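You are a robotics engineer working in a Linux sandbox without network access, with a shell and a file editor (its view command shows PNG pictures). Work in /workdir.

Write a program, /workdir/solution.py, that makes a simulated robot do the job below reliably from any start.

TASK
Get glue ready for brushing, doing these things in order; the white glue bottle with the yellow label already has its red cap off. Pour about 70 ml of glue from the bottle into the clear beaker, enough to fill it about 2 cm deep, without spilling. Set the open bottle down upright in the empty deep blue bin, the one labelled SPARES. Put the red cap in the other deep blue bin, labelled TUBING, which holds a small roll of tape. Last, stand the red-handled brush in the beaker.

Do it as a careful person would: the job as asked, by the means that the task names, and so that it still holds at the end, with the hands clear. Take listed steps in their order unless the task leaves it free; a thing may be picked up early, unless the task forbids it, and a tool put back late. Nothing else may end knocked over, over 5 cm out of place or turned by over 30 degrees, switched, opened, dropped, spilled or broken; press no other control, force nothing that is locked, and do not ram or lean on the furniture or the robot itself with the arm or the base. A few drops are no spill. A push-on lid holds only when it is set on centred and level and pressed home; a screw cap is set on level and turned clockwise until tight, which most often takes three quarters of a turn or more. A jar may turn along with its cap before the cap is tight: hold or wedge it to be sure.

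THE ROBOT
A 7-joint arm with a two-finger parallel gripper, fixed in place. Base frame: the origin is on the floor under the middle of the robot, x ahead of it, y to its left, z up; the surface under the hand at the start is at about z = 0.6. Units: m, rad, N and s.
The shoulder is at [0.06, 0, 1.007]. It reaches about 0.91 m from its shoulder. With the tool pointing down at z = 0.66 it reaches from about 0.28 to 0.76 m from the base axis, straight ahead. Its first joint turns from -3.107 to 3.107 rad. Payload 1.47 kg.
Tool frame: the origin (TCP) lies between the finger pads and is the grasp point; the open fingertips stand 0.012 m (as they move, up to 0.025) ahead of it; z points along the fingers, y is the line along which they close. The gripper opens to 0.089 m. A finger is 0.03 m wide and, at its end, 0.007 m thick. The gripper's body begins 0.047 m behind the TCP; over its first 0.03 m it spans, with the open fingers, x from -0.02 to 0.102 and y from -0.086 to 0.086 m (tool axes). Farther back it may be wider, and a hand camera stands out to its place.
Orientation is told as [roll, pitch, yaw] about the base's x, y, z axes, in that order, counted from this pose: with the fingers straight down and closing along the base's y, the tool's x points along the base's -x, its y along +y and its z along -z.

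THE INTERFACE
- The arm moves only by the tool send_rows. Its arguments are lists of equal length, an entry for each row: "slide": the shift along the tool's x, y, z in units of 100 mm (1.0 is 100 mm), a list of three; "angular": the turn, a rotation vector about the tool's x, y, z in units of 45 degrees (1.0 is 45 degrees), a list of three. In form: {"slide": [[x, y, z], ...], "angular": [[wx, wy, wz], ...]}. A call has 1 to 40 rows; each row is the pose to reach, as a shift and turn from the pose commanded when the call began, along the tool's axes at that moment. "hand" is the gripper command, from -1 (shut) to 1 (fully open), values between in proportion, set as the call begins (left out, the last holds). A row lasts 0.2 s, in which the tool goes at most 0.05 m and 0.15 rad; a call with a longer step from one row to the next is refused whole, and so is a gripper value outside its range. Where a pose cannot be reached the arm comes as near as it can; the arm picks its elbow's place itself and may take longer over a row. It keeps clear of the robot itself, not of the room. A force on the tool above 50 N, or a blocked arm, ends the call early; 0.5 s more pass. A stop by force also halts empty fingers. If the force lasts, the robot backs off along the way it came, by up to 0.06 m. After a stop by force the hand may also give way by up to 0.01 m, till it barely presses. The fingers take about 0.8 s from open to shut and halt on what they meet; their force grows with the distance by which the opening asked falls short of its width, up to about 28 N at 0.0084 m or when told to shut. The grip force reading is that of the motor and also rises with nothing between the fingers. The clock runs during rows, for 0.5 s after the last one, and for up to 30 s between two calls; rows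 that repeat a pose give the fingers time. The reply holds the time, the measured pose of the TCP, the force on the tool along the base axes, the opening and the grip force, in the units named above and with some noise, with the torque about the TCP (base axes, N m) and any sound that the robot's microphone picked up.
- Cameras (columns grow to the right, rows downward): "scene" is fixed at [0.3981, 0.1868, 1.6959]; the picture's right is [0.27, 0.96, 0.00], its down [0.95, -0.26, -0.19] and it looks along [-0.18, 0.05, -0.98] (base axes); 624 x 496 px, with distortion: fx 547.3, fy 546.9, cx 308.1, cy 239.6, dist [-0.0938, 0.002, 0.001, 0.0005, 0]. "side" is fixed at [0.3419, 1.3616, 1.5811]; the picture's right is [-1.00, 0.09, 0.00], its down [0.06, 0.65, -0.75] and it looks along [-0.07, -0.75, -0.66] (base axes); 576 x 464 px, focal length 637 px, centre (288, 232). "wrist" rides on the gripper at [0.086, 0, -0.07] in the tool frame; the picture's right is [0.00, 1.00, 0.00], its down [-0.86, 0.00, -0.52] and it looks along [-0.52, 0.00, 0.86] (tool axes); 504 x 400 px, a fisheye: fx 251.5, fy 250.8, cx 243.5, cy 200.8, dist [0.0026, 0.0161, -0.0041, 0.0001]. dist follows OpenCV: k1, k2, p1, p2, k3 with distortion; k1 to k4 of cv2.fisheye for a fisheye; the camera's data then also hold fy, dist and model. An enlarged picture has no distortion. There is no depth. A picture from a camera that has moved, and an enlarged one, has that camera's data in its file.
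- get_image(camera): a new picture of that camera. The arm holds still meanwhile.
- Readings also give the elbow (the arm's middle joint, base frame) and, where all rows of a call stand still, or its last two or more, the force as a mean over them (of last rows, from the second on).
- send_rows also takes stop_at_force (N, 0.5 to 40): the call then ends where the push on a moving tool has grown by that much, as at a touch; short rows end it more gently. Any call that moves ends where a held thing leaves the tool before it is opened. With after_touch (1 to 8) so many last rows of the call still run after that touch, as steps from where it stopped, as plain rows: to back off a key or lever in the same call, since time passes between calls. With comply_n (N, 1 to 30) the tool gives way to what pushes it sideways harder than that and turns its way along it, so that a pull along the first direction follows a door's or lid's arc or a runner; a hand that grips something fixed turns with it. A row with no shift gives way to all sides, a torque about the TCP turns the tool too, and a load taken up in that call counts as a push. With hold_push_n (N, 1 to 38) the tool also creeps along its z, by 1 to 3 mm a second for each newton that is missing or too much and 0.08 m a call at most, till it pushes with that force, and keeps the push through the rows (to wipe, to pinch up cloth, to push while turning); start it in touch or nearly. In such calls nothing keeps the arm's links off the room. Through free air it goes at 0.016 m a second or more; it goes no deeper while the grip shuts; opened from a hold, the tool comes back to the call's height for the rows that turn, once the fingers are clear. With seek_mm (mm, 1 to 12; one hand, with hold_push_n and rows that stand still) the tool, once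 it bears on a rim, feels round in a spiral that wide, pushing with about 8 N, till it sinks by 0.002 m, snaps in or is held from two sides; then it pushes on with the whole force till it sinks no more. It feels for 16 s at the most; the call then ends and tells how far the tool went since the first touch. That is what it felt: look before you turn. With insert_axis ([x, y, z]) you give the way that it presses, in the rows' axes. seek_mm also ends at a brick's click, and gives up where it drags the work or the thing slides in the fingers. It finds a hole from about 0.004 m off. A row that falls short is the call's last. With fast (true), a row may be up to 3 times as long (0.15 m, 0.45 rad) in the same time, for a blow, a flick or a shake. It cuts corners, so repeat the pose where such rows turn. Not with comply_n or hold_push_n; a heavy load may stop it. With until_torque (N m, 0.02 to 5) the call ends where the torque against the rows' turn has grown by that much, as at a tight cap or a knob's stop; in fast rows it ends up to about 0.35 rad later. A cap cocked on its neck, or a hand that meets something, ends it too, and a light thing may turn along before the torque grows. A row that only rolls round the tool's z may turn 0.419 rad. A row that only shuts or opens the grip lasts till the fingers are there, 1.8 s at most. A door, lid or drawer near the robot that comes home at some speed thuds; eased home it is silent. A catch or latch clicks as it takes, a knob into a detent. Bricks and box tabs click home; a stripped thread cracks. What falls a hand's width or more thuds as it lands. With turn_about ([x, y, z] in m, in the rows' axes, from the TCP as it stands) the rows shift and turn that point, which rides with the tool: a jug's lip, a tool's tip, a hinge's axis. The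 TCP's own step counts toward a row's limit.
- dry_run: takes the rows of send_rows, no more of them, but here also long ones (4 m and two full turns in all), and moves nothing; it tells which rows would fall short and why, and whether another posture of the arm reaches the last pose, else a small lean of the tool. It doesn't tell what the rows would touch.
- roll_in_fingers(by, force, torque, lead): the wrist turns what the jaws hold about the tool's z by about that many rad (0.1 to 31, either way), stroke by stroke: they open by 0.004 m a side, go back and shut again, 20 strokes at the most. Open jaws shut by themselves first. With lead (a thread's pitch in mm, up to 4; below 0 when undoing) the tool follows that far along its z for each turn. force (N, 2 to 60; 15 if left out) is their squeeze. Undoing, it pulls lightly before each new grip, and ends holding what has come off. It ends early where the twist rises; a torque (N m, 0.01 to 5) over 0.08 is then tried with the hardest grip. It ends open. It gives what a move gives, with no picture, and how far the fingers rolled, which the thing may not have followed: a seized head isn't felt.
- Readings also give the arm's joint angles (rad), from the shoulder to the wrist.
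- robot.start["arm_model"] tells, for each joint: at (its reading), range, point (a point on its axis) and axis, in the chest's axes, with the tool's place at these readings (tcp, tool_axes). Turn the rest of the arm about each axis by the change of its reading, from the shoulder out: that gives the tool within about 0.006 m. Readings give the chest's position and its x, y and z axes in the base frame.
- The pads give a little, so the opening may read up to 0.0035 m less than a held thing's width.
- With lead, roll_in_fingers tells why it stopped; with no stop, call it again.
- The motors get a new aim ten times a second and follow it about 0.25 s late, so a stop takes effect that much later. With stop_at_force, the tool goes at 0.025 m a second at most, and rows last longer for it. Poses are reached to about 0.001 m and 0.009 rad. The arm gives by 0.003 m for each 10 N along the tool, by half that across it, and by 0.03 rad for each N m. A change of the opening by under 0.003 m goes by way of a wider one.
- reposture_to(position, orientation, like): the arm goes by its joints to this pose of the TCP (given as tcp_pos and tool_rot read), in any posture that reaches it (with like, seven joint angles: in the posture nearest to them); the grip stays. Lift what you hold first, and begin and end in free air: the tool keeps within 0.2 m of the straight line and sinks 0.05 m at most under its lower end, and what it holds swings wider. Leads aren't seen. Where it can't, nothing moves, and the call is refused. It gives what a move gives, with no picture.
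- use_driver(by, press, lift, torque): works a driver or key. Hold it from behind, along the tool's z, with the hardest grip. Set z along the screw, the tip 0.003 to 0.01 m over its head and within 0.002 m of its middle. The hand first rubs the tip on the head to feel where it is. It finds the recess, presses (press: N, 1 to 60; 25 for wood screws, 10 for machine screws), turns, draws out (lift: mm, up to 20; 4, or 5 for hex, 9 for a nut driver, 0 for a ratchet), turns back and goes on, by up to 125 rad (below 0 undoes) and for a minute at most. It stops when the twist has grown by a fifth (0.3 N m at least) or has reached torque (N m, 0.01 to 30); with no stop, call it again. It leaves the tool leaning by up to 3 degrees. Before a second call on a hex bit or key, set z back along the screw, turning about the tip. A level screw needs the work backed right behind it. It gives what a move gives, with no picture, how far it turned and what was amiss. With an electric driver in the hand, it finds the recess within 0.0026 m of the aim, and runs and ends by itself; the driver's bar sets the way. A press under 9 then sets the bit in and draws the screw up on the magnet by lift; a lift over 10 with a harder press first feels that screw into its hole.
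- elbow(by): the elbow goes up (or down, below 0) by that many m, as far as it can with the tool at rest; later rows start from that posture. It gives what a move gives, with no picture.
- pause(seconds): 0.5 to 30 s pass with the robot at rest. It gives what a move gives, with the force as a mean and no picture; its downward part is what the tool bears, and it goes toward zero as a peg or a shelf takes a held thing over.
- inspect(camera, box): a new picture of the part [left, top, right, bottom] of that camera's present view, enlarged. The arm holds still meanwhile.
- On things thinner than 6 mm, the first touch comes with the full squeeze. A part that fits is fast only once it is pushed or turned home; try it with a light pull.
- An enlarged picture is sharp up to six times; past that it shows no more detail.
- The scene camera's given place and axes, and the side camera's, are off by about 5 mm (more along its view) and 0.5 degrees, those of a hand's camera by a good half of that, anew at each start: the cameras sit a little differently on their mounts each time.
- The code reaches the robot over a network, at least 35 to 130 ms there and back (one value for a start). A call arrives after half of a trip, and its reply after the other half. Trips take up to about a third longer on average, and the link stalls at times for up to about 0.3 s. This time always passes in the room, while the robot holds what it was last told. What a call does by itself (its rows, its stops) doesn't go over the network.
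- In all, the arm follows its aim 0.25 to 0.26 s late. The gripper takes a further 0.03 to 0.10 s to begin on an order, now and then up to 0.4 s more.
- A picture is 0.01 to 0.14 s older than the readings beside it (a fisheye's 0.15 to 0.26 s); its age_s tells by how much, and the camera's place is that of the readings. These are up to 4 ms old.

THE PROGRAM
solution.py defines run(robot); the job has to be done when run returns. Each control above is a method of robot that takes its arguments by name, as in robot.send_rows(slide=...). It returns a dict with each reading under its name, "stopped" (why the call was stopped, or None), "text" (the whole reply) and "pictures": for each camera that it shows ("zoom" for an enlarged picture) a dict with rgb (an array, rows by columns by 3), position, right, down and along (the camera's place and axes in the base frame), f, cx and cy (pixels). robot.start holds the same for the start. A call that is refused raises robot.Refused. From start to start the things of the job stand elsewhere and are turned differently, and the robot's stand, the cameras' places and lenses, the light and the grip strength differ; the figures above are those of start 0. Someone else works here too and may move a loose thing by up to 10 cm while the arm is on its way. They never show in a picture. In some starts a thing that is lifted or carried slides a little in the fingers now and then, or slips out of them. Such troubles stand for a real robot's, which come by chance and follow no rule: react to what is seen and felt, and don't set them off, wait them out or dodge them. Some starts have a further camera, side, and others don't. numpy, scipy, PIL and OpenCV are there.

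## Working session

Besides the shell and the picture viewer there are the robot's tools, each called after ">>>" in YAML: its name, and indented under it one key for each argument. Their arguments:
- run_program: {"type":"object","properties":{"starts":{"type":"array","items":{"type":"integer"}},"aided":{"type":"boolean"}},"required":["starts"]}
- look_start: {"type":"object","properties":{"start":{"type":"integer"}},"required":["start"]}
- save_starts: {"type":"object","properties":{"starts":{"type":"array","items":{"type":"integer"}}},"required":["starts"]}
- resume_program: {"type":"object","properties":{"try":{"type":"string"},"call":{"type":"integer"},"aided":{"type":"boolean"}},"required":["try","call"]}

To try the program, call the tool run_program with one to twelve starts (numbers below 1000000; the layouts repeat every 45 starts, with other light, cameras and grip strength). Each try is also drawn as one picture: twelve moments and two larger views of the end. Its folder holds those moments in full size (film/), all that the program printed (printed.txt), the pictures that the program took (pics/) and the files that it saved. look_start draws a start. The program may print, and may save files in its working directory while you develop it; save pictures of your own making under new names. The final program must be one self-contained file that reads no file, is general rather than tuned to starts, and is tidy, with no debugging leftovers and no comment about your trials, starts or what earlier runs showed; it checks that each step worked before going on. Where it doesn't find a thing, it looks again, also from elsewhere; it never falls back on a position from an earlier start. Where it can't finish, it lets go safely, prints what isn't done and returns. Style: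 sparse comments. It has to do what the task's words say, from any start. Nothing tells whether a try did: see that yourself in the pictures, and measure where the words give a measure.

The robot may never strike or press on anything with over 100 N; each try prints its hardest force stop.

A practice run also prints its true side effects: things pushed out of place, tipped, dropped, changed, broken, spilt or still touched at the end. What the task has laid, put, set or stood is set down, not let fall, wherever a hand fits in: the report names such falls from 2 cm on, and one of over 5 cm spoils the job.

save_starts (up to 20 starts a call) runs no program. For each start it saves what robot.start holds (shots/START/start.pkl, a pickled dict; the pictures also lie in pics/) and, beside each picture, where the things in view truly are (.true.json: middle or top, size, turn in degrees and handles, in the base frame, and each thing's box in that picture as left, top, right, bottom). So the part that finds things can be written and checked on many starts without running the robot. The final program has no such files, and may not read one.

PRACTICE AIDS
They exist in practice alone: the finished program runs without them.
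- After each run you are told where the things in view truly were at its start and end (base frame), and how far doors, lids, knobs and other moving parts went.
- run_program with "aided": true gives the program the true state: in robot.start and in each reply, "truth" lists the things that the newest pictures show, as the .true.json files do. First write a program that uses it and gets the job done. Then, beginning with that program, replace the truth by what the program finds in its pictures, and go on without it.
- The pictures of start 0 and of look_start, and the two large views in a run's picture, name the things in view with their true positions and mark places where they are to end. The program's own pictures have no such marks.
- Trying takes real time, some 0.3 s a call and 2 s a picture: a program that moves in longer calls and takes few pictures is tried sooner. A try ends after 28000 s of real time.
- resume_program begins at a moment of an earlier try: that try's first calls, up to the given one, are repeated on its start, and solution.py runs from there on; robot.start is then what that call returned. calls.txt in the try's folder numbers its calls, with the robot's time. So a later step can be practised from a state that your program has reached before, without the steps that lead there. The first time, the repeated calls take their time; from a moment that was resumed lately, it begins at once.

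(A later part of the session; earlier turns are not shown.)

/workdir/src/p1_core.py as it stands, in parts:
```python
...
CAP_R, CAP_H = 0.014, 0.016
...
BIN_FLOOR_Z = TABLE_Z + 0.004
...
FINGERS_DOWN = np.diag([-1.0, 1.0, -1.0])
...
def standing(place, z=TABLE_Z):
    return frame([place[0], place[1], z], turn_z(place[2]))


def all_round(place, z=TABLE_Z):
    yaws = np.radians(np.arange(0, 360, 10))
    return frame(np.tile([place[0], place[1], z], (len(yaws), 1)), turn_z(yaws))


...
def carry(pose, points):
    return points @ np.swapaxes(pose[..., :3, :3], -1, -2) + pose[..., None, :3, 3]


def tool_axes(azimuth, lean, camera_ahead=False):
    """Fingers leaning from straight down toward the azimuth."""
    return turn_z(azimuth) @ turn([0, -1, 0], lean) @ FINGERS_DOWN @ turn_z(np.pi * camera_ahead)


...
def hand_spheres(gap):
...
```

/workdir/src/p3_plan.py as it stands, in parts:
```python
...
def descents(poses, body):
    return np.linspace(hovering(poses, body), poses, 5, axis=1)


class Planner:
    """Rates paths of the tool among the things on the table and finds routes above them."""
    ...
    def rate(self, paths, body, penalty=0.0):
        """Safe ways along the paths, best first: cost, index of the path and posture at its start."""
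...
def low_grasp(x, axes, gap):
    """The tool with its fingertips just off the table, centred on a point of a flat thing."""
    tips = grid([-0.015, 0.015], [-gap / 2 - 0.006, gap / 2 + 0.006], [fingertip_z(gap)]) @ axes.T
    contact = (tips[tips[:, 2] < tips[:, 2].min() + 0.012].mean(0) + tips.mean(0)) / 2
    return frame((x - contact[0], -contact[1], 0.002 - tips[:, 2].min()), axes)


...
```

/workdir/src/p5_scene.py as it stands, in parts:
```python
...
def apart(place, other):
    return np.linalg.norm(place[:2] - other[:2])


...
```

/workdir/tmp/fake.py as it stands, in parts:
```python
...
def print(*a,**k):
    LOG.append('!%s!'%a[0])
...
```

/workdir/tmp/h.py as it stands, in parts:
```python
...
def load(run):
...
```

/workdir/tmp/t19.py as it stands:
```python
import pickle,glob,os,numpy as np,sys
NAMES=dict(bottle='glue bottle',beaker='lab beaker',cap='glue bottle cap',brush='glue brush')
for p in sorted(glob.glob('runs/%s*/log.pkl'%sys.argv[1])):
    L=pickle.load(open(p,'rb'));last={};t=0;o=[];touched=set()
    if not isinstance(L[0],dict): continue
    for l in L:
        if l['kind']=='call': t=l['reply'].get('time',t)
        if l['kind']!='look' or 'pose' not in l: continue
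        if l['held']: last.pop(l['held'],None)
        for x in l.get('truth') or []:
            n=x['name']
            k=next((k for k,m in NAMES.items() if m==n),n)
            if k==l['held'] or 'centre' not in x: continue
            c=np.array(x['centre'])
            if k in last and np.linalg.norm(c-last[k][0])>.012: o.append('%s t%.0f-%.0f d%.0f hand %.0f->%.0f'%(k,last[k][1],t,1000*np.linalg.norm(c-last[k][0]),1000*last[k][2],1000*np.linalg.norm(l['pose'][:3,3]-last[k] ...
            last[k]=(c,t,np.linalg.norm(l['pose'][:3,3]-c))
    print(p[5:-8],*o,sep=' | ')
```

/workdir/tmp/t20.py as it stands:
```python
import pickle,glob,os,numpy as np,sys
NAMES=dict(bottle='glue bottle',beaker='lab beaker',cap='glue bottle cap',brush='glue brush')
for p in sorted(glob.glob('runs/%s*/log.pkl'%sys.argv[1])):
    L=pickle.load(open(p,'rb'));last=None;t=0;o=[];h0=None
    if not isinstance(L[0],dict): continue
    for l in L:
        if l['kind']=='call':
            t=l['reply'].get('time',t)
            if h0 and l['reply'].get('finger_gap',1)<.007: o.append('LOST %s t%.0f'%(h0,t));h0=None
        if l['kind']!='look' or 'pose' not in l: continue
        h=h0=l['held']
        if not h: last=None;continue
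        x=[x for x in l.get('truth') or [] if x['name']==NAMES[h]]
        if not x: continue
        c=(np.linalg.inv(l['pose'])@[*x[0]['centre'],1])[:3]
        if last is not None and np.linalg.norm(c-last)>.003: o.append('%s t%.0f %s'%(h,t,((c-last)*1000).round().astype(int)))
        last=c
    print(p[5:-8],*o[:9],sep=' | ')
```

```bash
cd /workdir; cat > tmp/t22.py <<'EOF'
exec(open('tmp/h.py').read())
warnings.simplefilter('ignore')
for run in eval(sys.argv[1]):
    L=pickle.load(open(f'runs/{run}/log.pkl','rb'));g=None;w0=None;o=[];pend=[];quick=[];err=0
    for l in L:
        if l['kind']=='look' and 'pose' in l and l['held']=='bottle':
            g=l['grasp'];x=[x for x in l['truth'] or [] if x['name']=='glue bottle'];est=np.degrees(np.arccos((l['pose'][:3,:3]@g[:3,:3].T)[2,2]))
            if x and est>50: err=x[0]['tilt']-est;sl=np.degrees(l['slide'][3])
        if l['kind']!='call' or l['name']!='pause': continue
        r=l['reply'];s=l['args']['seconds']
        if s<1: continue
        w=-r['mean force'][2];R=Rotation.from_euler('xyz',r['tool_rot']).as_matrix()@FINGERS_DOWN;tilt=np.degrees(np.arccos((R@g[:3,:3].T)[2,2]))
        if s==10:
            pend.append(w)
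            if len(pend)==6:
                if w0 is None: w0=np.mean(pend);o.append('W%.3f'%w0)
                else: o.append('| %.1f%+.0f sl%.0f n%d => %.0f (%.0f)'%(quick[-1],err,sl,len(quick),(w0-np.mean(pend))/.0101,(1.662-np.mean(pend))/.0101));quick=[]
                pend=[]
        else: quick.append(tilt)
    print(run[9:],*o)
EOF
python3 tmp/t22.py "runs('019')+runs('021')"; python3 tmp/t19.py 021; python3 tmp/t20.py 021
```

```text
20 W1.630 | 92.3-1 sl-1 n5 => 55 (58) | 94.5-1 sl-1 n5 => 74 (77)
22 W1.642 | 91.6-1 sl-1 n5 => 49 (51) | 95.1-1 sl-1 n5 => 71 (73)
23 W1.642 | 92.1-0 sl-1 n5 => 56 (58) | 93.8-1 sl-1 n5 => 65 (67)
25 W1.658 | 90.8-2 sl-2 n5 => 46 (46) | 94.2-1 sl-2 n5 => 68 (68)
27 W1.660 | 93.0+0 sl-0 n5 => 65 (65)
28 W1.642 | 93.1+0 sl0 n5 => 67 (69)
29 W1.668 | 91.9-1 sl-1 n5 => 53 (52) | 94.8-1 sl-1 n5 => 70 (69)
31 W1.677 | 93.0-0 sl0 n5 => 68 (66)
32 W1.663 | 92.1-0 sl-1 n5 => 59 (59) | 93.9-1 sl-1 n5 => 70 (70)
33 W1.662 | 92.7+0 sl-1 n5 => 64 (64)
6 W1.647 | 92.8+0 sl-0 n5 => 45 (47) | 94.0-1 sl2 n5 => 48 (50) | 94.6-2 sl5 n5 => 64 (66)
8 W1.668 | 90.8-1 sl2 n5 => 46 (45) | 94.4-1 sl2 n5 => 70 (69)
34 W1.695 | 91.6-1 sl-1 n5 => 53 (50) | 94.0-1 sl-1 n5 => 56 (53) | 95.8-2 sl-1 n5 => 82 (78)
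36 W1.655 | 92.8+0 sl0 n5 => 68 (69)
37 W1.655 | 93.2-0 sl0 n5 => 63 (64) | 93.6-0 sl1 n5 => 75 (75)
38 W1.702 | 93.1+0 sl0 n5 => 71 (67)
39 W1.645 | 92.2-0 sl-1 n5 => 60 (61) | 92.9-2 sl-2 n5 => 61 (63) | 94.0-2 sl-2 n5 => 61 (63) | 93.6-1 sl0 n5 => 62 (63) | 94.4-1 sl0 n5 => 72 (74)
40 W1.622 | 93.2-0 sl0 n5 => 61 (65) | 94.0-0 sl-0 n5 => 61 (65) | 95.1-1 sl-0 n5 => 61 (65) | 96.4-1 sl0 n5 => 77 (81)
41 W1.655 | 92.8-0 sl0 n5 => 64 (64) | 93.8-0 sl0 n5 => 66 (67)
43 W1.632 | 91.8+2 sl2 n5 => 67 (70)
44 W1.645 | 90.9-1 sl2 n5 => 49 (51) | 93.2-1 sl2 n5 => 67 (68)
52 W1.657 | 93.1+0 sl0 n5 => 62 (62) | 90.8-0 sl3 n5 => 69 (70)
58 W1.663 | 93.1+0 sl0 n5 => 66 (66)
71 W1.665 | 90.8-1 sl2 n5 => 51 (51) | 93.4-1 sl2 n5 => 65 (65)
021_start34
021_start36
021_start37 | brush t458-469 d59 hand 104->202
021_start38
021_start39
021_start40
021_start41
021_start43
021_start44 | brush t524-532 d58 hand 203->103
021_start52 | brush t488-501 d84 hand 106->204
021_start58
021_start71
021_start34
021_start36 | LOST bottle t66
021_start37
021_start38 | bottle t259 [-1  1  2] | LOST brush t359 | brush t406 [ 0 -1  6]
021_start39
021_start40
021_start41
021_start43
021_start44 | LOST brush t479 | LOST brush t505 | brush t562 [1 0 4]
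021_start52 | bottle t386 [-3  0  6] | LOST brush t539
021_start58
021_start71 | bottle t170 [-3  0  4] | bottle t383 [-1  1  6]
```

```bash
cd /workdir; cat > tmp/t37.py <<'EOF'
exec(open('tmp/h.py').read())
S,K,casts,_=load(sys.argv[1]);k=K[-1];P=dict(k['places']);P.pop('cap');pl=Planner(k['driver'].arm,S['table'],P)
print([l['reply'].keys() for l in pickle.load(open('runs/019_start22/log.pkl','rb')) if l['kind']=='call' and l['name']=='get_image'][0])
F={'now':([0],[0,15,30],.05),'more':([0,.008],[0,15,30,40],.05),'more44':([0,.008],[0,15,30,40],.044)}
for n,(xs,leans,op) in F.items():
    G=np.array([low_grasp(-x,tool_axes(0.,np.radians(l),True),2*CAP_R) for x in xs for l in leans]);body=hand_spheres(op);print(n)
    for y in np.linspace(-.057,.057,7):
        row=''
        for x in np.linspace(-.099,.099,11):
            c=carry(standing(P['tubing']),np.array([[x,y,0]]))[0]
            if apart(c,P['tape'])<.045: row+='o';continue
            W=pl.rate(descents((all_round(c,BIN_FLOOR_Z)[:,None]@G).reshape(-1,4,4),body),body);row+='#' if W else '.'
        print('  ',row)
EOF
export OMP_NUM_THREADS=1; python3 tmp/t37.py 019_start22 > tmp/o1.txt & python3 tmp/t37.py 021_start58 > tmp/o2.txt; wait; paste <(tail -n +2 tmp/o1.txt) <(tail -n +2 tmp/o2.txt); head -1 tmp/o1.txt
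```

```text
now	now
   ...........	   ...........
   .......ooo.	   ...###.ooo.
   ......ooooo	   ....#.ooooo
   ......ooooo	   ......ooooo
   ....#.ooooo	   ....#.ooooo
   ...###.ooo.	   ...###.ooo.
   ...........	   ...........
more	more
   ...........	   ....##..#..
   .......ooo.	   ...###.ooo.
   ......ooooo	   ....#.ooooo
   ......ooooo	   ......ooooo
   ....#.ooooo	   ....#.ooooo
   ...###.ooo.	   ...###.ooo.
   ....##..#..	   ....###.#..
more44	more44
   ...........	   ....##.....
   .......ooo.	   ...###.ooo.
   ...###ooooo	   ...###ooooo
   ......ooooo	   ......ooooo
   ....##ooooo	   ...###ooooo
   ...###.ooo.	   ...###.ooo.
   ....##..#..	   ....##..#..
dict_keys(['stopped', 'text', 'taken'])
```

```bash
cd /workdir; ls; ls src; wc -l src/*; cat build.sh
```

```text
build.sh
exp
pics
runs
shots
solution.py
src
start0
tmp
p1_core.py
p2_see.py
p3_plan.py
p4_drive.py
p5_scene.py
p6_job.py
  288 src/p1_core.py
  463 src/p2_see.py
  247 src/p3_plan.py
   65 src/p4_drive.py
  222 src/p5_scene.py
  326 src/p6_job.py
 1611 total
cd /workdir; cat src/p1_core.py src/p2_see.py src/p3_plan.py src/p4_drive.py src/p5_scene.py src/p6_job.py $1 > solution.py
```

```bash
cd /workdir; cat src/p1_core*; cat tmp/ed.py
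```

```text
"""Pours glue into the beaker, puts bottle and cap in their bins and stands the brush in the glue."""
from collections import Counter, namedtuple
from contextlib import suppress
from functools import lru_cache, partial
from itertools import pairwise, product

import cv2
import numpy as np
from scipy.sparse.csgraph import dijkstra
from scipy.spatial.transform import Rotation

UP = np.array([0.0, 0.0, 1.0])
TABLE_Z = 0.6
TABLE_SIZE = (0.595, 0.62)
CLUTTER_Z = TABLE_Z + 0.135
HOVER_Z = CLUTTER_Z + 0.04

# Fixed furniture in the table's frame (origin at its near right corner): x0, x1, y0, y1, top.
BENCH = (0.485, 1.5, 0.297, 1.5, 0.752)
RACK = (-0.6, 0.43, 0.665, 0.78, 0.93)
WALL = (-2.0, 2.0, -1.0, -0.205, 3.0)
# The robot's own stand, in the base frame.
STAND = (-0.137, 0.165, -0.125, 0.225, 0.742)
POLE = (-0.1, 0.18)

BOTTLE_R, BOTTLE_H, NECK_R = 0.026, 0.132, 0.011
BOTTLE_PROFILE = [(0.0, BOTTLE_R), (0.1, BOTTLE_R), (0.117, NECK_R), (BOTTLE_H, NECK_R)]
BEAKER_R, BEAKER_H = 0.0355, 0.095
CAP_R, CAP_H = 0.014, 0.016
BIN_L, BIN_W, BIN_H, BIN_FRONT_H, BIN_WALL = 0.235, 0.15, 0.125, 0.06, 0.004
BIN_FLOOR_Z = TABLE_Z + 0.004
BINS = ("spares", "tubing")
TAPE_R, TAPE_H = 0.031, 0.023
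TRAY_L, TRAY_W, TRAY_H = 0.245, 0.11, 0.075

# The brush's x runs from its middle toward the bristles: x and half width.
BRUSH_OUTLINE = np.array([(-0.083, 0.002), (-0.078, 0.008), (-0.06, 0.0115), (-0.045, 0.0105),
                          (-0.03, 0.008), (-0.02, 0.0075), (-0.01, 0.012), (0.0, 0.0155),
                          (0.013, 0.018), (0.083, 0.0195)])
BRUSH_TIP, BRUSH_H = 0.083, 0.012

CAMERAS = ("scene", "wrist")
GRIP_RANGES = {"bottle": (0.045, 0.056), "cap": (0.011, 0.033), "brush": (0.011, 0.042)}
BOTTLE_OPENING, CAP_OPENING, BRUSH_OPENING = 0.08, 0.05, 0.054
BOTTLE_RELEASE, CAP_RELEASE, BRUSH_RELEASE = 0.066, 0.036, 0.05
# Spots of the table's frame to look at, and from which side.
VIEWPOINTS = [(0.25, 0.45, 0.6), (0.27, 0.42, 1.6), (0.33, 0.17, 0.0), (0.45, 0.17, 0.0), (0.2, 0.17, -1.2),
              (0.3, 0.2, 1.6), (0.17, 0.45, 0.0), (0.35, 0.45, 0.2)]
POUR_ML, NEWTON_PER_ML, ML_PER_DEGREE = 70.0, 0.0101, 7.0
FIRST_TILT, LAST_TILT = 93.0, 101.0
CARRY_TILTS = np.radians([9, 18, 58])
ATTEMPTS = 12

OPEN_GAP = 0.0886
FINGERS_DOWN = np.diag([-1.0, 1.0, -1.0])
# The hand camera in the tool frame: its right, down and along, and its place.
CAMERA = np.array([[0, -0.856, -0.517, 0.086], [1, 0, 0, 0], [0, -0.517, 0.856, -0.07], [0, 0, 0, 1]])
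# The outline that one wide-open finger shows to the hand camera, in the tool frame.
FINGER_OUTLINE = np.array([(0.0105, -0.0564, -0.0276), (0.0105, -0.0564, -0.0141), (0.0105, -0.0549, 0.0149),
                           (0.0125, -0.0463, 0.0126), (-0.0175, -0.0461, 0.0127), (-0.0175, -0.0461, -0.0258)])


class Failure(Exception):
    """A step that cannot be finished."""


class Setback(Failure):
    """Something went wrong that a fresh attempt may mend."""


class NoWay(Setback):
    """The arm cannot get there without coming too near something."""


def turn(axis, angle):
    return Rotation.from_rotvec(np.multiply.outer(angle, axis)).as_matrix()


def turn_z(angle):
    return turn(UP, angle)


def heading(angle):
    return np.stack([np.cos(angle), np.sin(angle), np.zeros_like(angle)], -1)


def wrap(angle):
    return (angle + np.pi) % (2 * np.pi) - np.pi


def rotation_vector(matrix):
    return Rotation.from_matrix(matrix).as_rotvec()


def frame(position, rotation=np.eye(3)):
    pose = np.zeros(np.shape(position)[:-1] + (4, 4))
    pose[..., :3, :3], pose[..., :3, 3], pose[..., 3, 3] = rotation, position, 1.0
    return pose


def standing(place, z=TABLE_Z):
    return frame([place[0], place[1], z], turn_z(place[2]))


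def all_round(place, z=TABLE_Z):
    yaws = np.radians(np.arange(0, 360, 10))
    return frame(np.tile([place[0], place[1], z], (len(yaws), 1)), turn_z(yaws))


def raised(pose, height):
    return frame(UP * height) @ pose


def carry(pose, points):
    return points @ np.swapaxes(pose[..., :3, :3], -1, -2) + pose[..., None, :3, 3]


def tool_axes(azimuth, lean, camera_ahead=False):
    """Fingers leaning from straight down toward the azimuth."""
    return turn_z(azimuth) @ turn([0, -1, 0], lean) @ FINGERS_DOWN @ turn_z(np.pi * camera_ahead)


def circle(radius, z, count):
    return radius * heading(np.arange(count) * 2 * np.pi / count) + UP * z


def grid(*axes):
    return np.stack(np.meshgrid(*axes, indexing="ij"), -1).reshape(-1, len(axes))


def segment(a, b, step):
    return np.linspace(a, b, int(np.ceil(np.linalg.norm(np.subtract(b, a)) / step)) + 1)


def spheres(points, radius):
    points = np.atleast_2d(points)
    return np.column_stack([points, np.broadcast_to(radius, len(points))])


def fingertip_z(gap):
    return 0.012 + 0.055 * (np.cos(np.arcsin((gap / 2 - 0.0088) / 0.055)) - 0.7644)


@lru_cache(maxsize=None)
def hand_parts(gap):
    """Convex parts of the hand in the tool frame, each as two facing quadrilaterals."""
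    def slab(profile, half_x, side):
        return np.array([[(s * half_x, side * y, z) for y, z in profile] for s in (-1, 1)])

    def block(profile, half_y):
        return np.array([[(x, s * half_y, z) for x, z in profile] for s in (-1, 1)])

    def section(half_x, half_y, z):
        return [(half_x, half_y, z), (-half_x, half_y, z), (-half_x, -half_y, z), (half_x, -half_y, z)]

    inner, tip = gap / 2, fingertip_z(gap)
    swing = 0.7008 - np.arcsin((inner - 0.0088) / 0.055)
    pivot = np.array([0.035, -0.0907])
    knuckle = pivot + turn_z(swing)[:2, :2] @ [0.0505, 0.0215]
    joint = (inner + 0.031, tip - 0.057)
    parts = []
    for side in (-1, 1):
        pad = [(inner, tip), (inner + 0.008, tip), (inner + 0.017, tip - 0.04), (inner, tip - 0.04)]
        link = [(inner + 0.017, tip - 0.037), joint, knuckle, (0.02, -0.075)]
        parts += [slab(pad, 0.015, side), slab(link, 0.009, side)]
    parts.append(np.array([section(0.02, 0.05, -0.047), section(0.037, 0.046, -0.15)]))
    parts.append(block([(-0.058, -0.08), (-0.03, -0.08), (-0.03, -0.122), (-0.058, -0.122)], 0.015))
    parts.append(block([(0.07, -0.086), (0.094, -0.062), (0.107, -0.084), (0.082, -0.101)], 0.014))
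    return parts


@lru_cache(maxsize=None)
def hand_spheres(gap):
    edges = []
    for near, far in hand_parts(gap):
        for k in range(4):
            for a, b in (near[k], near[k - 1]), (far[k], far[k - 1]), (near[k], far[k]):
                edges.append(segment(a, b, 0.013))
    edges = np.unique(np.vstack(edges).round(4), axis=0)
    return np.vstack([spheres(edges, 0.0),
                      spheres(grid([0.0], [-0.03, -0.01, 0.01, 0.03], [-0.067, -0.09]), 0.02),
                      spheres(grid([0.0], [0.0], np.arange(-0.255, -0.12, 0.025)), 0.04),
                      spheres(segment((0.035, 0, -0.125), (0.08, 0, -0.09), 0.01), 0.006),
                      spheres((0.0, 0.045, -0.165), 0.012), spheres((0.0, -0.045, -0.165), 0.012)])


def bottle_spheres():
    heights = np.array([0.0, 0.02, 0.04, 0.06, 0.08, 0.1, 0.117, BOTTLE_H])
    radii = np.interp(heights, *zip(*BOTTLE_PROFILE))
    return spheres(np.vstack([circle(r, z, 12) for r, z in zip(radii, heights)]), 0.0)


def brush_half_width(x):
    return np.interp(x, *BRUSH_OUTLINE.T)


def brush_spheres():
    points = grid(np.linspace(-BRUSH_TIP, BRUSH_TIP, 18), [-1.0, 1.0], [0.001, BRUSH_H - 0.001])
    points[:, 1] *= brush_half_width(points[:, 0])
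    return spheres(points, 0.0)


SHAPES = {"bottle": bottle_spheres(), "brush": brush_spheres(),
          "cap": spheres(np.vstack([circle(CAP_R, z, 8) for z in (0.0, CAP_H)]), 0.0)}


class Arm:
    """Kinematics for whole batches of postures."""

    def __init__(self, start):
        model = start["arm_model"]
        chest = frame(start["chest position"], np.transpose(start["chest axes"]))
        self.reference = np.array(model["at"])
        self.low, self.high = np.transpose(model["range"])
        self.points = carry(chest, np.array(model["point"]))
        axes = np.array(model["axis"]) @ chest[:3, :3].T
        self.axes = axes / np.linalg.norm(axes, axis=1, keepdims=True)
        self.cross = np.array([np.cross(np.eye(3), axis) for axis in self.axes])
        self.tool = chest @ frame(model["tcp"], Rotation.from_matrix(np.transpose(model["tool_axes"])).as_matrix())
        self.shoulder = self.points[0]

    def forward(self, q):
        """Tool poses, joint positions and joint axes."""
        change = np.atleast_2d(q) - self.reference
        count = len(change)
        sine, versine = np.sin(change)[..., None, None], 1 - np.cos(change)[..., None, None]
        link = np.tile(np.eye(4), (count, 1, 1))
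        points, axes = np.zeros((2, count, 7, 3))
        for j, cross in enumerate(self.cross):
            rotation = link[:, :3, :3]
            points[:, j] = rotation @ self.points[j] + link[:, :3, 3]
            axes[:, j] = rotation @ self.axes[j]
            link[:, :3, :3] = rotation @ (np.eye(3) + sine[:, j] * cross + versine[:, j] * (cross @ cross))
            link[:, :3, 3] = points[:, j] - link[:, :3, :3] @ self.points[j]
        return link @ self.tool, points, axes

    def solve(self, poses, q, steps):
        """Least joint motion from q to the poses, as the controller goes; also the error left."""
        q = np.array(q, ndmin=2)
        for _ in range(steps):
            tool, points, axes = self.forward(q)
            twist = rotation_vector(poses[..., :3, :3] @ np.swapaxes(tool[:, :3, :3], 1, 2))
            error = np.hstack([poses[..., :3, 3] - tool[:, :3, 3], 0.3 * twist])
            columns = np.concatenate([np.cross(axes, tool[:, None, :3, 3] - points), 0.3 * axes], 2)
            gram = np.swapaxes(columns, 1, 2) @ columns + 2e-5 * np.eye(6)
            step = (columns @ np.linalg.solve(gram, error[..., None]))[..., 0]
            q += step / np.maximum(1.0, np.abs(step).max(1, keepdims=True) / 0.4)
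        return q, np.linalg.norm(error, axis=1)

    def postures(self, poses):
        """Elbow-up postures for each pose, with the index of the pose that each one reaches."""
        options = grid(np.arange(len(poses)), [-0.7, 0.0, 0.7], [-1.0, 1.0])
        index, swivel, flip = options[:, 0].astype(int), options[:, 1], options[:, 2]
        poses = poses[index]
        wrist = poses[:, :3, 3] - 0.247 * poses[:, :3, 2] - self.shoulder
        reach = np.clip(np.linalg.norm(wrist, axis=1) - 0.04, 0.25, 0.62)
        bend = 2 * np.arccos(reach / 0.65)
        q = np.zeros((len(poses), 7))
        q[:, 0] = np.arctan2(wrist[:, 1], wrist[:, 0]) - 0.7 * swivel
        q[:, 1] = np.arccos(wrist[:, 2] / np.linalg.norm(wrist, axis=1)) - 0.55 * bend - 0.18
        q[:, 2], q[:, 3] = swivel, bend + 0.4
        tool, _, axes = self.forward(q)
        forearm = np.stack([np.cross(axes[:, 5], axes[:, 4]), axes[:, 5], axes[:, 4]], -1)
        needed = np.swapaxes(forearm, 1, 2) @ poses[:, :3, :3] @ np.swapaxes(tool[:, :3, :3], 1, 2) @ forearm
        q[:, 4] = np.arctan2(flip * needed[:, 1, 2], flip * needed[:, 0, 2])
        q[:, 5] = flip * np.arccos(np.clip(needed[:, 2, 2], -1, 1))
        q[:, 6] = np.arctan2(flip * needed[:, 2, 1], -flip * needed[:, 2, 0])
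        q, error = self.solve(poses, q, 14)
        q = wrap(q)
        good = (error < 5e-4) & (self.slack(q) > 0)
        return q[good], index[good]

    def slack(self, q):
        """Angle left to joint ends, to a stretched elbow and to the arm folding onto itself."""
        low = np.maximum(self.low + 0.08, [-3.0, -0.9, -1.7, 0.6, -3.0, -1.5, -3.0])
        high = np.minimum(self.high - 0.08, [3.0, 1.9, 1.7, 2.85, 3.0, 2.2, 3.0])
        return np.minimum(q - low, high - q).min(-1)

    def links(self, q):
        """Spheres round the upper arm (the first three), the forearm and the wrist."""
        _, points, axes = self.forward(q)
        shoulder, elbow, wrist = points[:, 1], points[:, 3], points[:, 5]
        centres = [(shoulder + elbow) / 2, elbow - 0.04 * axes[:, 3], elbow + 0.04 * axes[:, 3]]
        centres += [wrist - back * axes[:, 4] for back in (0.28, 0.21, 0.14, 0.07)]
        centres += [wrist + side * axes[:, 5] for side in (-0.04, 0.0, 0.04)]
        radii = [0.085, 0.075, 0.075, 0.065, 0.07, 0.075, 0.07, 0.052, 0.055, 0.052]
        return np.stack(centres, 1), np.array(radii)

C='/workdir/src/p1_core.py';S='/workdir/src/p2_see.py';P='/workdir/src/p3_plan.py';D='/workdir/src/p4_drive.py';W='/workdir/src/p5_scene.py';J='/workdir/src/p6_job.py'
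def sub(f,a,b,c=1):
    s=open(f).read();assert a in s,(f,a);open(f,'w').write(s.replace(a,b,c))
def cut(f,a,b,new):
    s=open(f).read();i=s.index(a);j=s.index(b,i) if b else len(s);open(f,'w').write(s[:i]+new+s[j:])
```

```bash
cd /workdir; cat src/p4_drive.py src/p6_job.py
```

```text
class Driver:
    """The robot's controls in terms of poses, with its latest readings."""

    def __init__(self, robot):
        self.robot, self.arm = robot, Arm(robot.start)
        self._note(robot.start)

    def _note(self, reply):
        axes = Rotation.from_euler("xyz", reply["tool_rot"]).as_matrix() @ FINGERS_DOWN
        self.pose = frame(reply["tcp_pos"], axes)
        self.q, self.gap = np.array(reply["joint angles"]), reply["finger_gap"]
        return reply

    def _call(self, control, **arguments):
        try:
            return self._note(control(**arguments))
        except self.robot.Refused as refusal:
            return self._note(self.robot.pause(seconds=0.5)) | {"stopped": str(refusal), "refused": True}

    def move(self, *poses, step=0.025, spin=0.08, **options):
        """Goes straight through the poses; returns why it ended early, or None."""
        rows = [self.pose]
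        for pose in poses:
            last = rows[-1]
            shift, twist = pose[:3, 3] - last[:3, 3], rotation_vector(pose[:3, :3] @ last[:3, :3].T)
            count = int(max(np.linalg.norm(shift) / step, np.linalg.norm(twist) / spin)) + 1
            rows += [frame(last[:3, 3] + share * shift, turn(twist, share) @ last[:3, :3])
                     for share in np.arange(1, count + 1) / count]
        rows = np.array(rows[1:] + rows[-1:])
        for part in np.array_split(rows, len(rows) // 40 + 1):
            relative = np.linalg.inv(self.pose) @ part
            reply = self._call(self.robot.send_rows, slide=(relative[:, :3, 3] / 0.1).tolist(),
                               angular=(rotation_vector(relative[:, :3, :3]) / (np.pi / 4)).tolist(), **options)
            if reply["stopped"] or "out of reach" in reply["text"]:
                return reply["stopped"] or "out of reach"
        return None

    def reposture(self, postures, stride=0.6):
        """Goes straight in joint space through the postures; returns why it ended early, or None."""
        legs = [np.linspace(a, b, int(np.abs(b - a).max() / stride) + 2)[1:] for a, b in pairwise([self.q, *postures])]
        for q in np.vstack(legs):
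            pose = self.arm.forward(q)[0][0]
            angles = Rotation.from_matrix(pose[:3, :3] @ FINGERS_DOWN).as_euler("xyz")
            reply = self._call(self.robot.reposture_to, position=pose[:3, 3].tolist(), orientation=angles.tolist(),
                               like=q.tolist())
            hitch = self.reposture([q], stride / 4) if "refused" in reply and stride > 0.2 else reply["stopped"]
            taken, planned = self.arm.links([self.q, q])[0]
            if hitch or np.abs(self.q - q).max() > 0.6 or np.abs(taken - planned).max() > 0.025:
                return hitch or "another posture was taken"
        return None

    def grip(self, gap):
        still = [[0.0, 0.0, 0.0]] * 3
        self._call(self.robot.send_rows, slide=still, angular=still, hand=float(np.clip(2 * gap / OPEN_GAP - 1, -1, 1)))

    def load(self, seconds):
        """The mean weight on the tool over a rest of that length."""
        count = int(np.ceil(seconds / 10))
        replies = [self._call(self.robot.pause, seconds=seconds / count) for _ in range(count)]
        whole = [reply for reply in replies if "refused" not in reply] or replies
        return -np.mean([reply["mean force"][2] for reply in whole])

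    def picture(self, camera):
        return self.robot.get_image(camera=camera)["pictures"][camera]

class Job:
    def __init__(self, robot):
        self.driver = Driver(robot)
        self.scene = Scene(self.driver, robot.start["pictures"])
        self.places = self.scene.places
        self.false_alarms = Counter()
        self.full_weight, self.poured = None, 0.0
        self.steepest, self.pitch = FIRST_TILT, 0.0

    def planner(self, without=None):
        places = {name: place for name, place in self.places.items() if name != without}
        return Planner(self.driver.arm, self.scene.table, places)

    def body(self, opening=None):
        opening = opening or round(max(self.driver.gap, 0.0), 2)
        return body_with(self.scene.held, self.scene.grasp, opening) if self.scene.held else hand_spheres(opening)

    def check(self, stop=None):
        held = self.scene.held
        if held and self.driver.gap < 0.007:
            self.scene.let_go(set_down=False)
            raise Setback(f"the {held} slipped out of the fingers")
        if stop:
            raise Setback(f"the arm stopped: {stop}")

    def move(self, *poses, **options):
        self.check(self.driver.move(*poses, **options))

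    def rise(self):
        above = hovering(self.driver.pose, self.body())
        if above[2, 3] > self.driver.pose[2, 3] + 0.015:
            self.move(above)

    def travel(self, paths, body, target=None, penalty=0.0):
        """Goes to the start of the best path that the arm can get to, and returns its index."""
        planner = self.planner(target if target in SHAPES or self.scene.held == "brush" else None)
        upright = self.scene.grasp[2, :3] if self.scene.held == "bottle" else None
        ways = planner.rate(paths, body, penalty)
        for _ in range(4):
            index, postures = planner.route(self.driver.q, ways, body, upright)
            if index is None:
                break
            hitch = self.driver.reposture(postures)
            self.check()
            if not hitch:
                return index
            ways = [way for way in ways if np.abs(way[2] - postures[-1]).max() > 0.5]
        if target in self.places:
            self.scene.doubt(target)
        raise NoWay(f"there is no safe way to the {target or 'viewpoint'}")

    def survey(self):
        start = self.driver.pose
        self.scene.locate_table()
        for shift in (0, 0, 0.1), (0.1, 0, 0.1), (0, 0.1, 0.1), (-0.1, 0, 0.1), (0, -0.1, 0.1):
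            if self.scene.table is None:
                self.driver.move(frame(shift) @ start, stop_at_force=8)
                self.scene.locate_table()
        if self.scene.table is None:
            raise Failure("cannot find the table with the bins")
        self.search(*SIGNS)

    def search(self, *names):
        """Looks from one viewpoint after another until there is no doubt about the things named."""
        scene = self.scene
        for viewpoint in [None, *VIEWPOINTS]:
            if all(scene.is_sure(name) or scene.is_off_table(name) for name in names):
                return
            self.rise()
            with suppress(NoWay):
                if viewpoint:
                    self.travel(viewpoints(scene.table, *viewpoint), self.body())
                scene.look("wrist")
                scene.look("scene")

    def find(self, *names):
        self.search(*names)
        for name in names:
            if name not in self.places and not self.scene.is_off_table(name):
                raise Failure(f"cannot find the {name}")

    def unchanged(self, target, names=SIGNS):
        """Whether a new look shows the target, the held thing and their neighbours where they are taken to be."""
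        scene = self.scene
        scene.look("wrist", names)
        if target in scene.missing and self.false_alarms[target] < 2:
            place = scene.forget(target)
            self.find(target)
            self.false_alarms[target] += target in self.places and apart(place, self.places[target]) < 0.02
            return False
        return all(shift < (0.008 if name in (target, scene.held) else 0.02) for name, shift in scene.shifts.items())

    def confirm(self, target, names=SIGNS):
        if not self.unchanged(target, names):
            raise Setback(f"something has moved at the {target}")

    def reach(self, target, paths, opening, penalty=0.0):
        """Gets over the target on the best of paths(body), anew while looks show changes; returns the path's index."""
        for _ in range(5):
            body = self.body(opening)
            index = self.travel(paths(body), body, target, penalty)
            if self.unchanged(target):
                return index
            if target in SIGNS and target not in self.places:
                break
        raise Setback(f"things do not stay in place at the {target}")

    def descend_to(self, goal, height, **options):
        """Lines up over the goal, then goes down to so far above it."""
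        above = self.driver.pose[2, 3] - goal[2, 3]
        return self.driver.move(raised(goal, above)) or self.driver.move(raised(goal, min(height, above)), **options)

    def pick(self, name, grasps, opening, penalties):
        def goals():
            place, floor = self.places[name], self.scene.floor(name)
            poses = standing(place, floor)[None] if name == "brush" else all_round(place, floor)
            return (poses[:, None] @ grasps).reshape(-1, 4, 4)

        self.driver.grip(opening)
        index = self.reach(name, lambda body: descents(goals(), body), opening, np.resize(penalties, len(goals())))
        for height in 0.06, 0.0:
            self.check(self.descend_to(goals()[index], height, step=0.004, stop_at_force=6))
            self.confirm(name)
        self.driver.grip(0.0)
        if not GRIP_RANGES[name][0] < self.driver.gap < GRIP_RANGES[name][1]:
            self.driver.grip(opening)
            self.scene.forget(name)
            raise Setback(f"the fingers missed the {name}")
        self.scene.take(name)
        self.scene.look("wrist", [])
        self.rise()
        self.scene.look("wrist")

    def put(self, target, spots, opening, penalty=0.0):
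        """Sets the held thing down at the best of spots() and lets go."""
        name = self.scene.held
        index = self.reach(target, lambda body: descents(spots() @ self.scene.grasp, body), opening, penalty)
        if target == "beaker":
            self.check(self.descend_to(spots()[index] @ self.scene.grasp, BEAKER_H + 0.015, stop_at_force=4))
            self.confirm(target)
        goal = spots()[index] @ self.scene.grasp
        touch = (self.descend_to(goal, 0.012, step=0.005, stop_at_force=4)
                 or self.driver.move(raised(goal, -0.03), step=0.001, stop_at_force=3))
        self.check()
        if not touch or self.driver.pose[2, 3] > goal[2, 3] + 0.018:
            self.scene.doubt(target)
            self.scene.grasp_known = False
            raise Setback(f"the {name} did not come down where it should")
        if name == "bottle":
            self.confirm(name, [])
        self.driver.grip(opening)
        self.scene.let_go(set_down=True)
        self.rise()
        self.scene.look("wrist")

    def lay_down(self, penalty=0.0):
        opening = BOTTLE_OPENING if self.scene.held == "bottle" else BRUSH_OPENING
        self.put("table", partial(handy_spots, self.scene.table), opening, penalty)

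    def best_cost(self, paths, body, target=None, penalty=0.0):
        ways = self.planner(target).rate(paths, body, penalty)
        return ways[0][0] if ways else np.inf

    def put_cost(self, name, grasp, spots, opening, target):
        body = body_with(name, grasp, opening)
        return self.best_cost(descents(spots @ grasp, body), body, target)

    def bottle_spots(self):
        return bin_spots(self.places["spares"], 0.06, 0.03)

    def take_bottle(self):
        """Picks the bottle up, or grips it anew if it has slid far in the fingers."""
        scene = self.scene
        if scene.held == "bottle":
            if scene.grasp_known:
                return
            self.lay_down()
        self.find("bottle")
        grasps, penalties = np.array([bottle_grasp(lean) for lean in np.radians([18, 25, 32])]), []
        for grasp in grasps:
            body = body_with("bottle", grasp, BOTTLE_RELEASE)
            pours = pour_paths(self.places["beaker"], grasp, body)
            penalties.append(min(self.best_cost(pours, body, "bottle", pour_penalties(grasp)), 10)
                             + min(self.put_cost("bottle", grasp, self.bottle_spots(), BOTTLE_RELEASE, "bottle"), 10))
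        self.steepest, self.pitch = FIRST_TILT, 0.0
        self.pick("bottle", grasps, BOTTLE_OPENING, penalties)

    def weigh_poured(self, seconds):
        weight = self.driver.load(seconds)
        self.check()
        return (self.full_weight - weight) / NEWTON_PER_ML

    def pour(self):
        """Pours in rounds, each a little steeper, and weighs the bottle between them."""
        def tip_to(*tilts):
            self.move(*[pouring(self.places["beaker"], POUR_STANCES[index], np.radians(tilt))[0] @ scene.grasp
                        for tilt in tilts], step=0.015, spin=0.04)

        scene = self.scene
        self.find("beaker", "spares")
        self.take_bottle()
        if self.full_weight is None:
            weight = self.driver.load(60)
            self.check()
            self.full_weight = weight
        index = self.reach("beaker", lambda body: pour_paths(self.places["beaker"], scene.grasp, body), 2 * BOTTLE_R,
                           pour_penalties(scene.grasp))
        tip_to(0, 20)
        while not self.has_poured():
            for tilts in (40, 52, 60), (67, 74):
                tip_to(*tilts)
                self.confirm("beaker", ["beaker"])
            # A turn of the bottle in the fingers is only seen to within a few degrees.
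            self.steepest -= min(np.degrees(abs(scene.slide[3] - self.pitch)), 3)
            self.pitch = scene.slide[3]
            try:
                for tilt in self.steepest - np.array([8, 4, 0, 0, 0]):
                    tip_to(tilt)
                    if self.weigh_poured(3) > POUR_ML + 20:
                        break
            finally:
                if scene.held:
                    tip_to(80, 70, 60, 50, 40)
            self.poured = self.weigh_poured(60)
            if self.steepest >= LAST_TILT and not self.has_poured():
                raise Failure(f"the bottle gave only {self.poured:.0f} ml")
            self.steepest = min(self.steepest + (POUR_ML - self.poured) / ML_PER_DEGREE, LAST_TILT)
        print(f"Poured {self.poured:.0f} ml by weight.")
        tip_to(20, 0)

    def has_poured(self):
        return self.poured > POUR_ML - 6

    def stow_bottle(self):
        self.find("beaker", "spares")
        self.take_bottle()
        self.put("spares", self.bottle_spots, BOTTLE_RELEASE)

    def stow_cap(self):
        def spots():
            return bin_spots(self.places["tubing"], 0.075, 0.036)

        self.find("tubing", "cap")
        if self.scene.held != "cap":
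            leans = np.radians([0, 15, 30])
            grasps = np.array([low_grasp(0.0, tool_axes(0.0, lean, True), 2 * CAP_R) for lean in leans])
            penalties = [self.put_cost("cap", grasp, spots(), CAP_RELEASE, "cap") for grasp in grasps]
            self.pick("cap", grasps, CAP_OPENING, penalties + 0.3 * leans)
        self.put("tubing", spots, CAP_RELEASE)

    def is_in(self, name, bin_name):
        self.find(name, bin_name)
        return self.scene.lies_in(name, bin_name)

    def stand_brush(self):
        """Dips the brush, or first lays it where it can be gripped for that."""
        def dips():
            return dipped(self.places["beaker"])

        def dip_cost(grasp):
            return self.put_cost("brush", grasp, dips(), BRUSH_RELEASE, "beaker")

        scene = self.scene
        self.find("beaker", "brush")
        if scene.brush_stands:
            return
        direct, awkward, awkwardness = brush_grasps()
        costs = np.array([dip_cost(grasp) for grasp in direct]) + 0.3 * np.abs(direct[:, 0, 2] - 0.4)
        if not np.isfinite(costs).any():
            raise NoWay("the brush cannot be brought into the beaker")
        if scene.held != "brush":
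            penalties = np.append(costs, costs.min() + 1 + awkwardness)
            self.pick("brush", np.concatenate([direct, awkward]), BRUSH_OPENING, penalties)
        if by_the_handle(scene.first_grasp) and scene.grasp_known and np.isfinite(dip_cost(scene.grasp)):
            self.put("beaker", dips, BRUSH_RELEASE)
            self.driver.move(raised(self.driver.pose, 0.08))
            return
        spots, hand = handy_spots(scene.table), hand_spheres(BRUSH_OPENING)
        later = np.full(len(spots), 5.0)
        paths = descents((spots[:, None] @ direct).reshape(-1, 4, 4), hand)
        for cost, index, _ in self.planner().rate(paths, hand, np.tile(costs, len(spots)))[::-1]:
            later[index // len(direct)] = cost
        self.lay_down(later)

    def brush_stands(self):
        self.find("brush")
        return self.scene.brush_stands

    def attempt(self, act, worked):
        """Acts until it has worked."""
        reason, left = "the attempts had no effect", ATTEMPTS
        while left > 0:
            left -= 1
            try:
                self.rise()
                act()
                if worked():
                    return
            except Setback as setback:
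                reason, left = setback, left - 3 * isinstance(setback, NoWay)
                print(f"Trying again: {reason}.")
        if not worked():
            raise Failure(reason)

    def do(self):
        steps = [("pouring the glue", self.pour, self.has_poured),
                 ("setting the bottle in the SPARES bin", self.stow_bottle, partial(self.is_in, "bottle", "spares")),
                 ("putting the cap in the TUBING bin", self.stow_cap, partial(self.is_in, "cap", "tubing")),
                 ("standing the brush in the beaker", self.stand_brush, self.brush_stands)]
        try:
            self.survey()
            while steps:
                self.attempt(*steps[0][1:])
                del steps[0]
            print("All four steps are done.")
        except Failure as failure:
            print(f"Stopped: {failure}. Not done: {', '.join(step[0] for step in steps)}.")
            with suppress(Failure):
                if self.scene.held:
                    self.attempt(self.lay_down, lambda: not self.scene.held)
                self.rise()


def run(robot):
    Job(robot).do()
```

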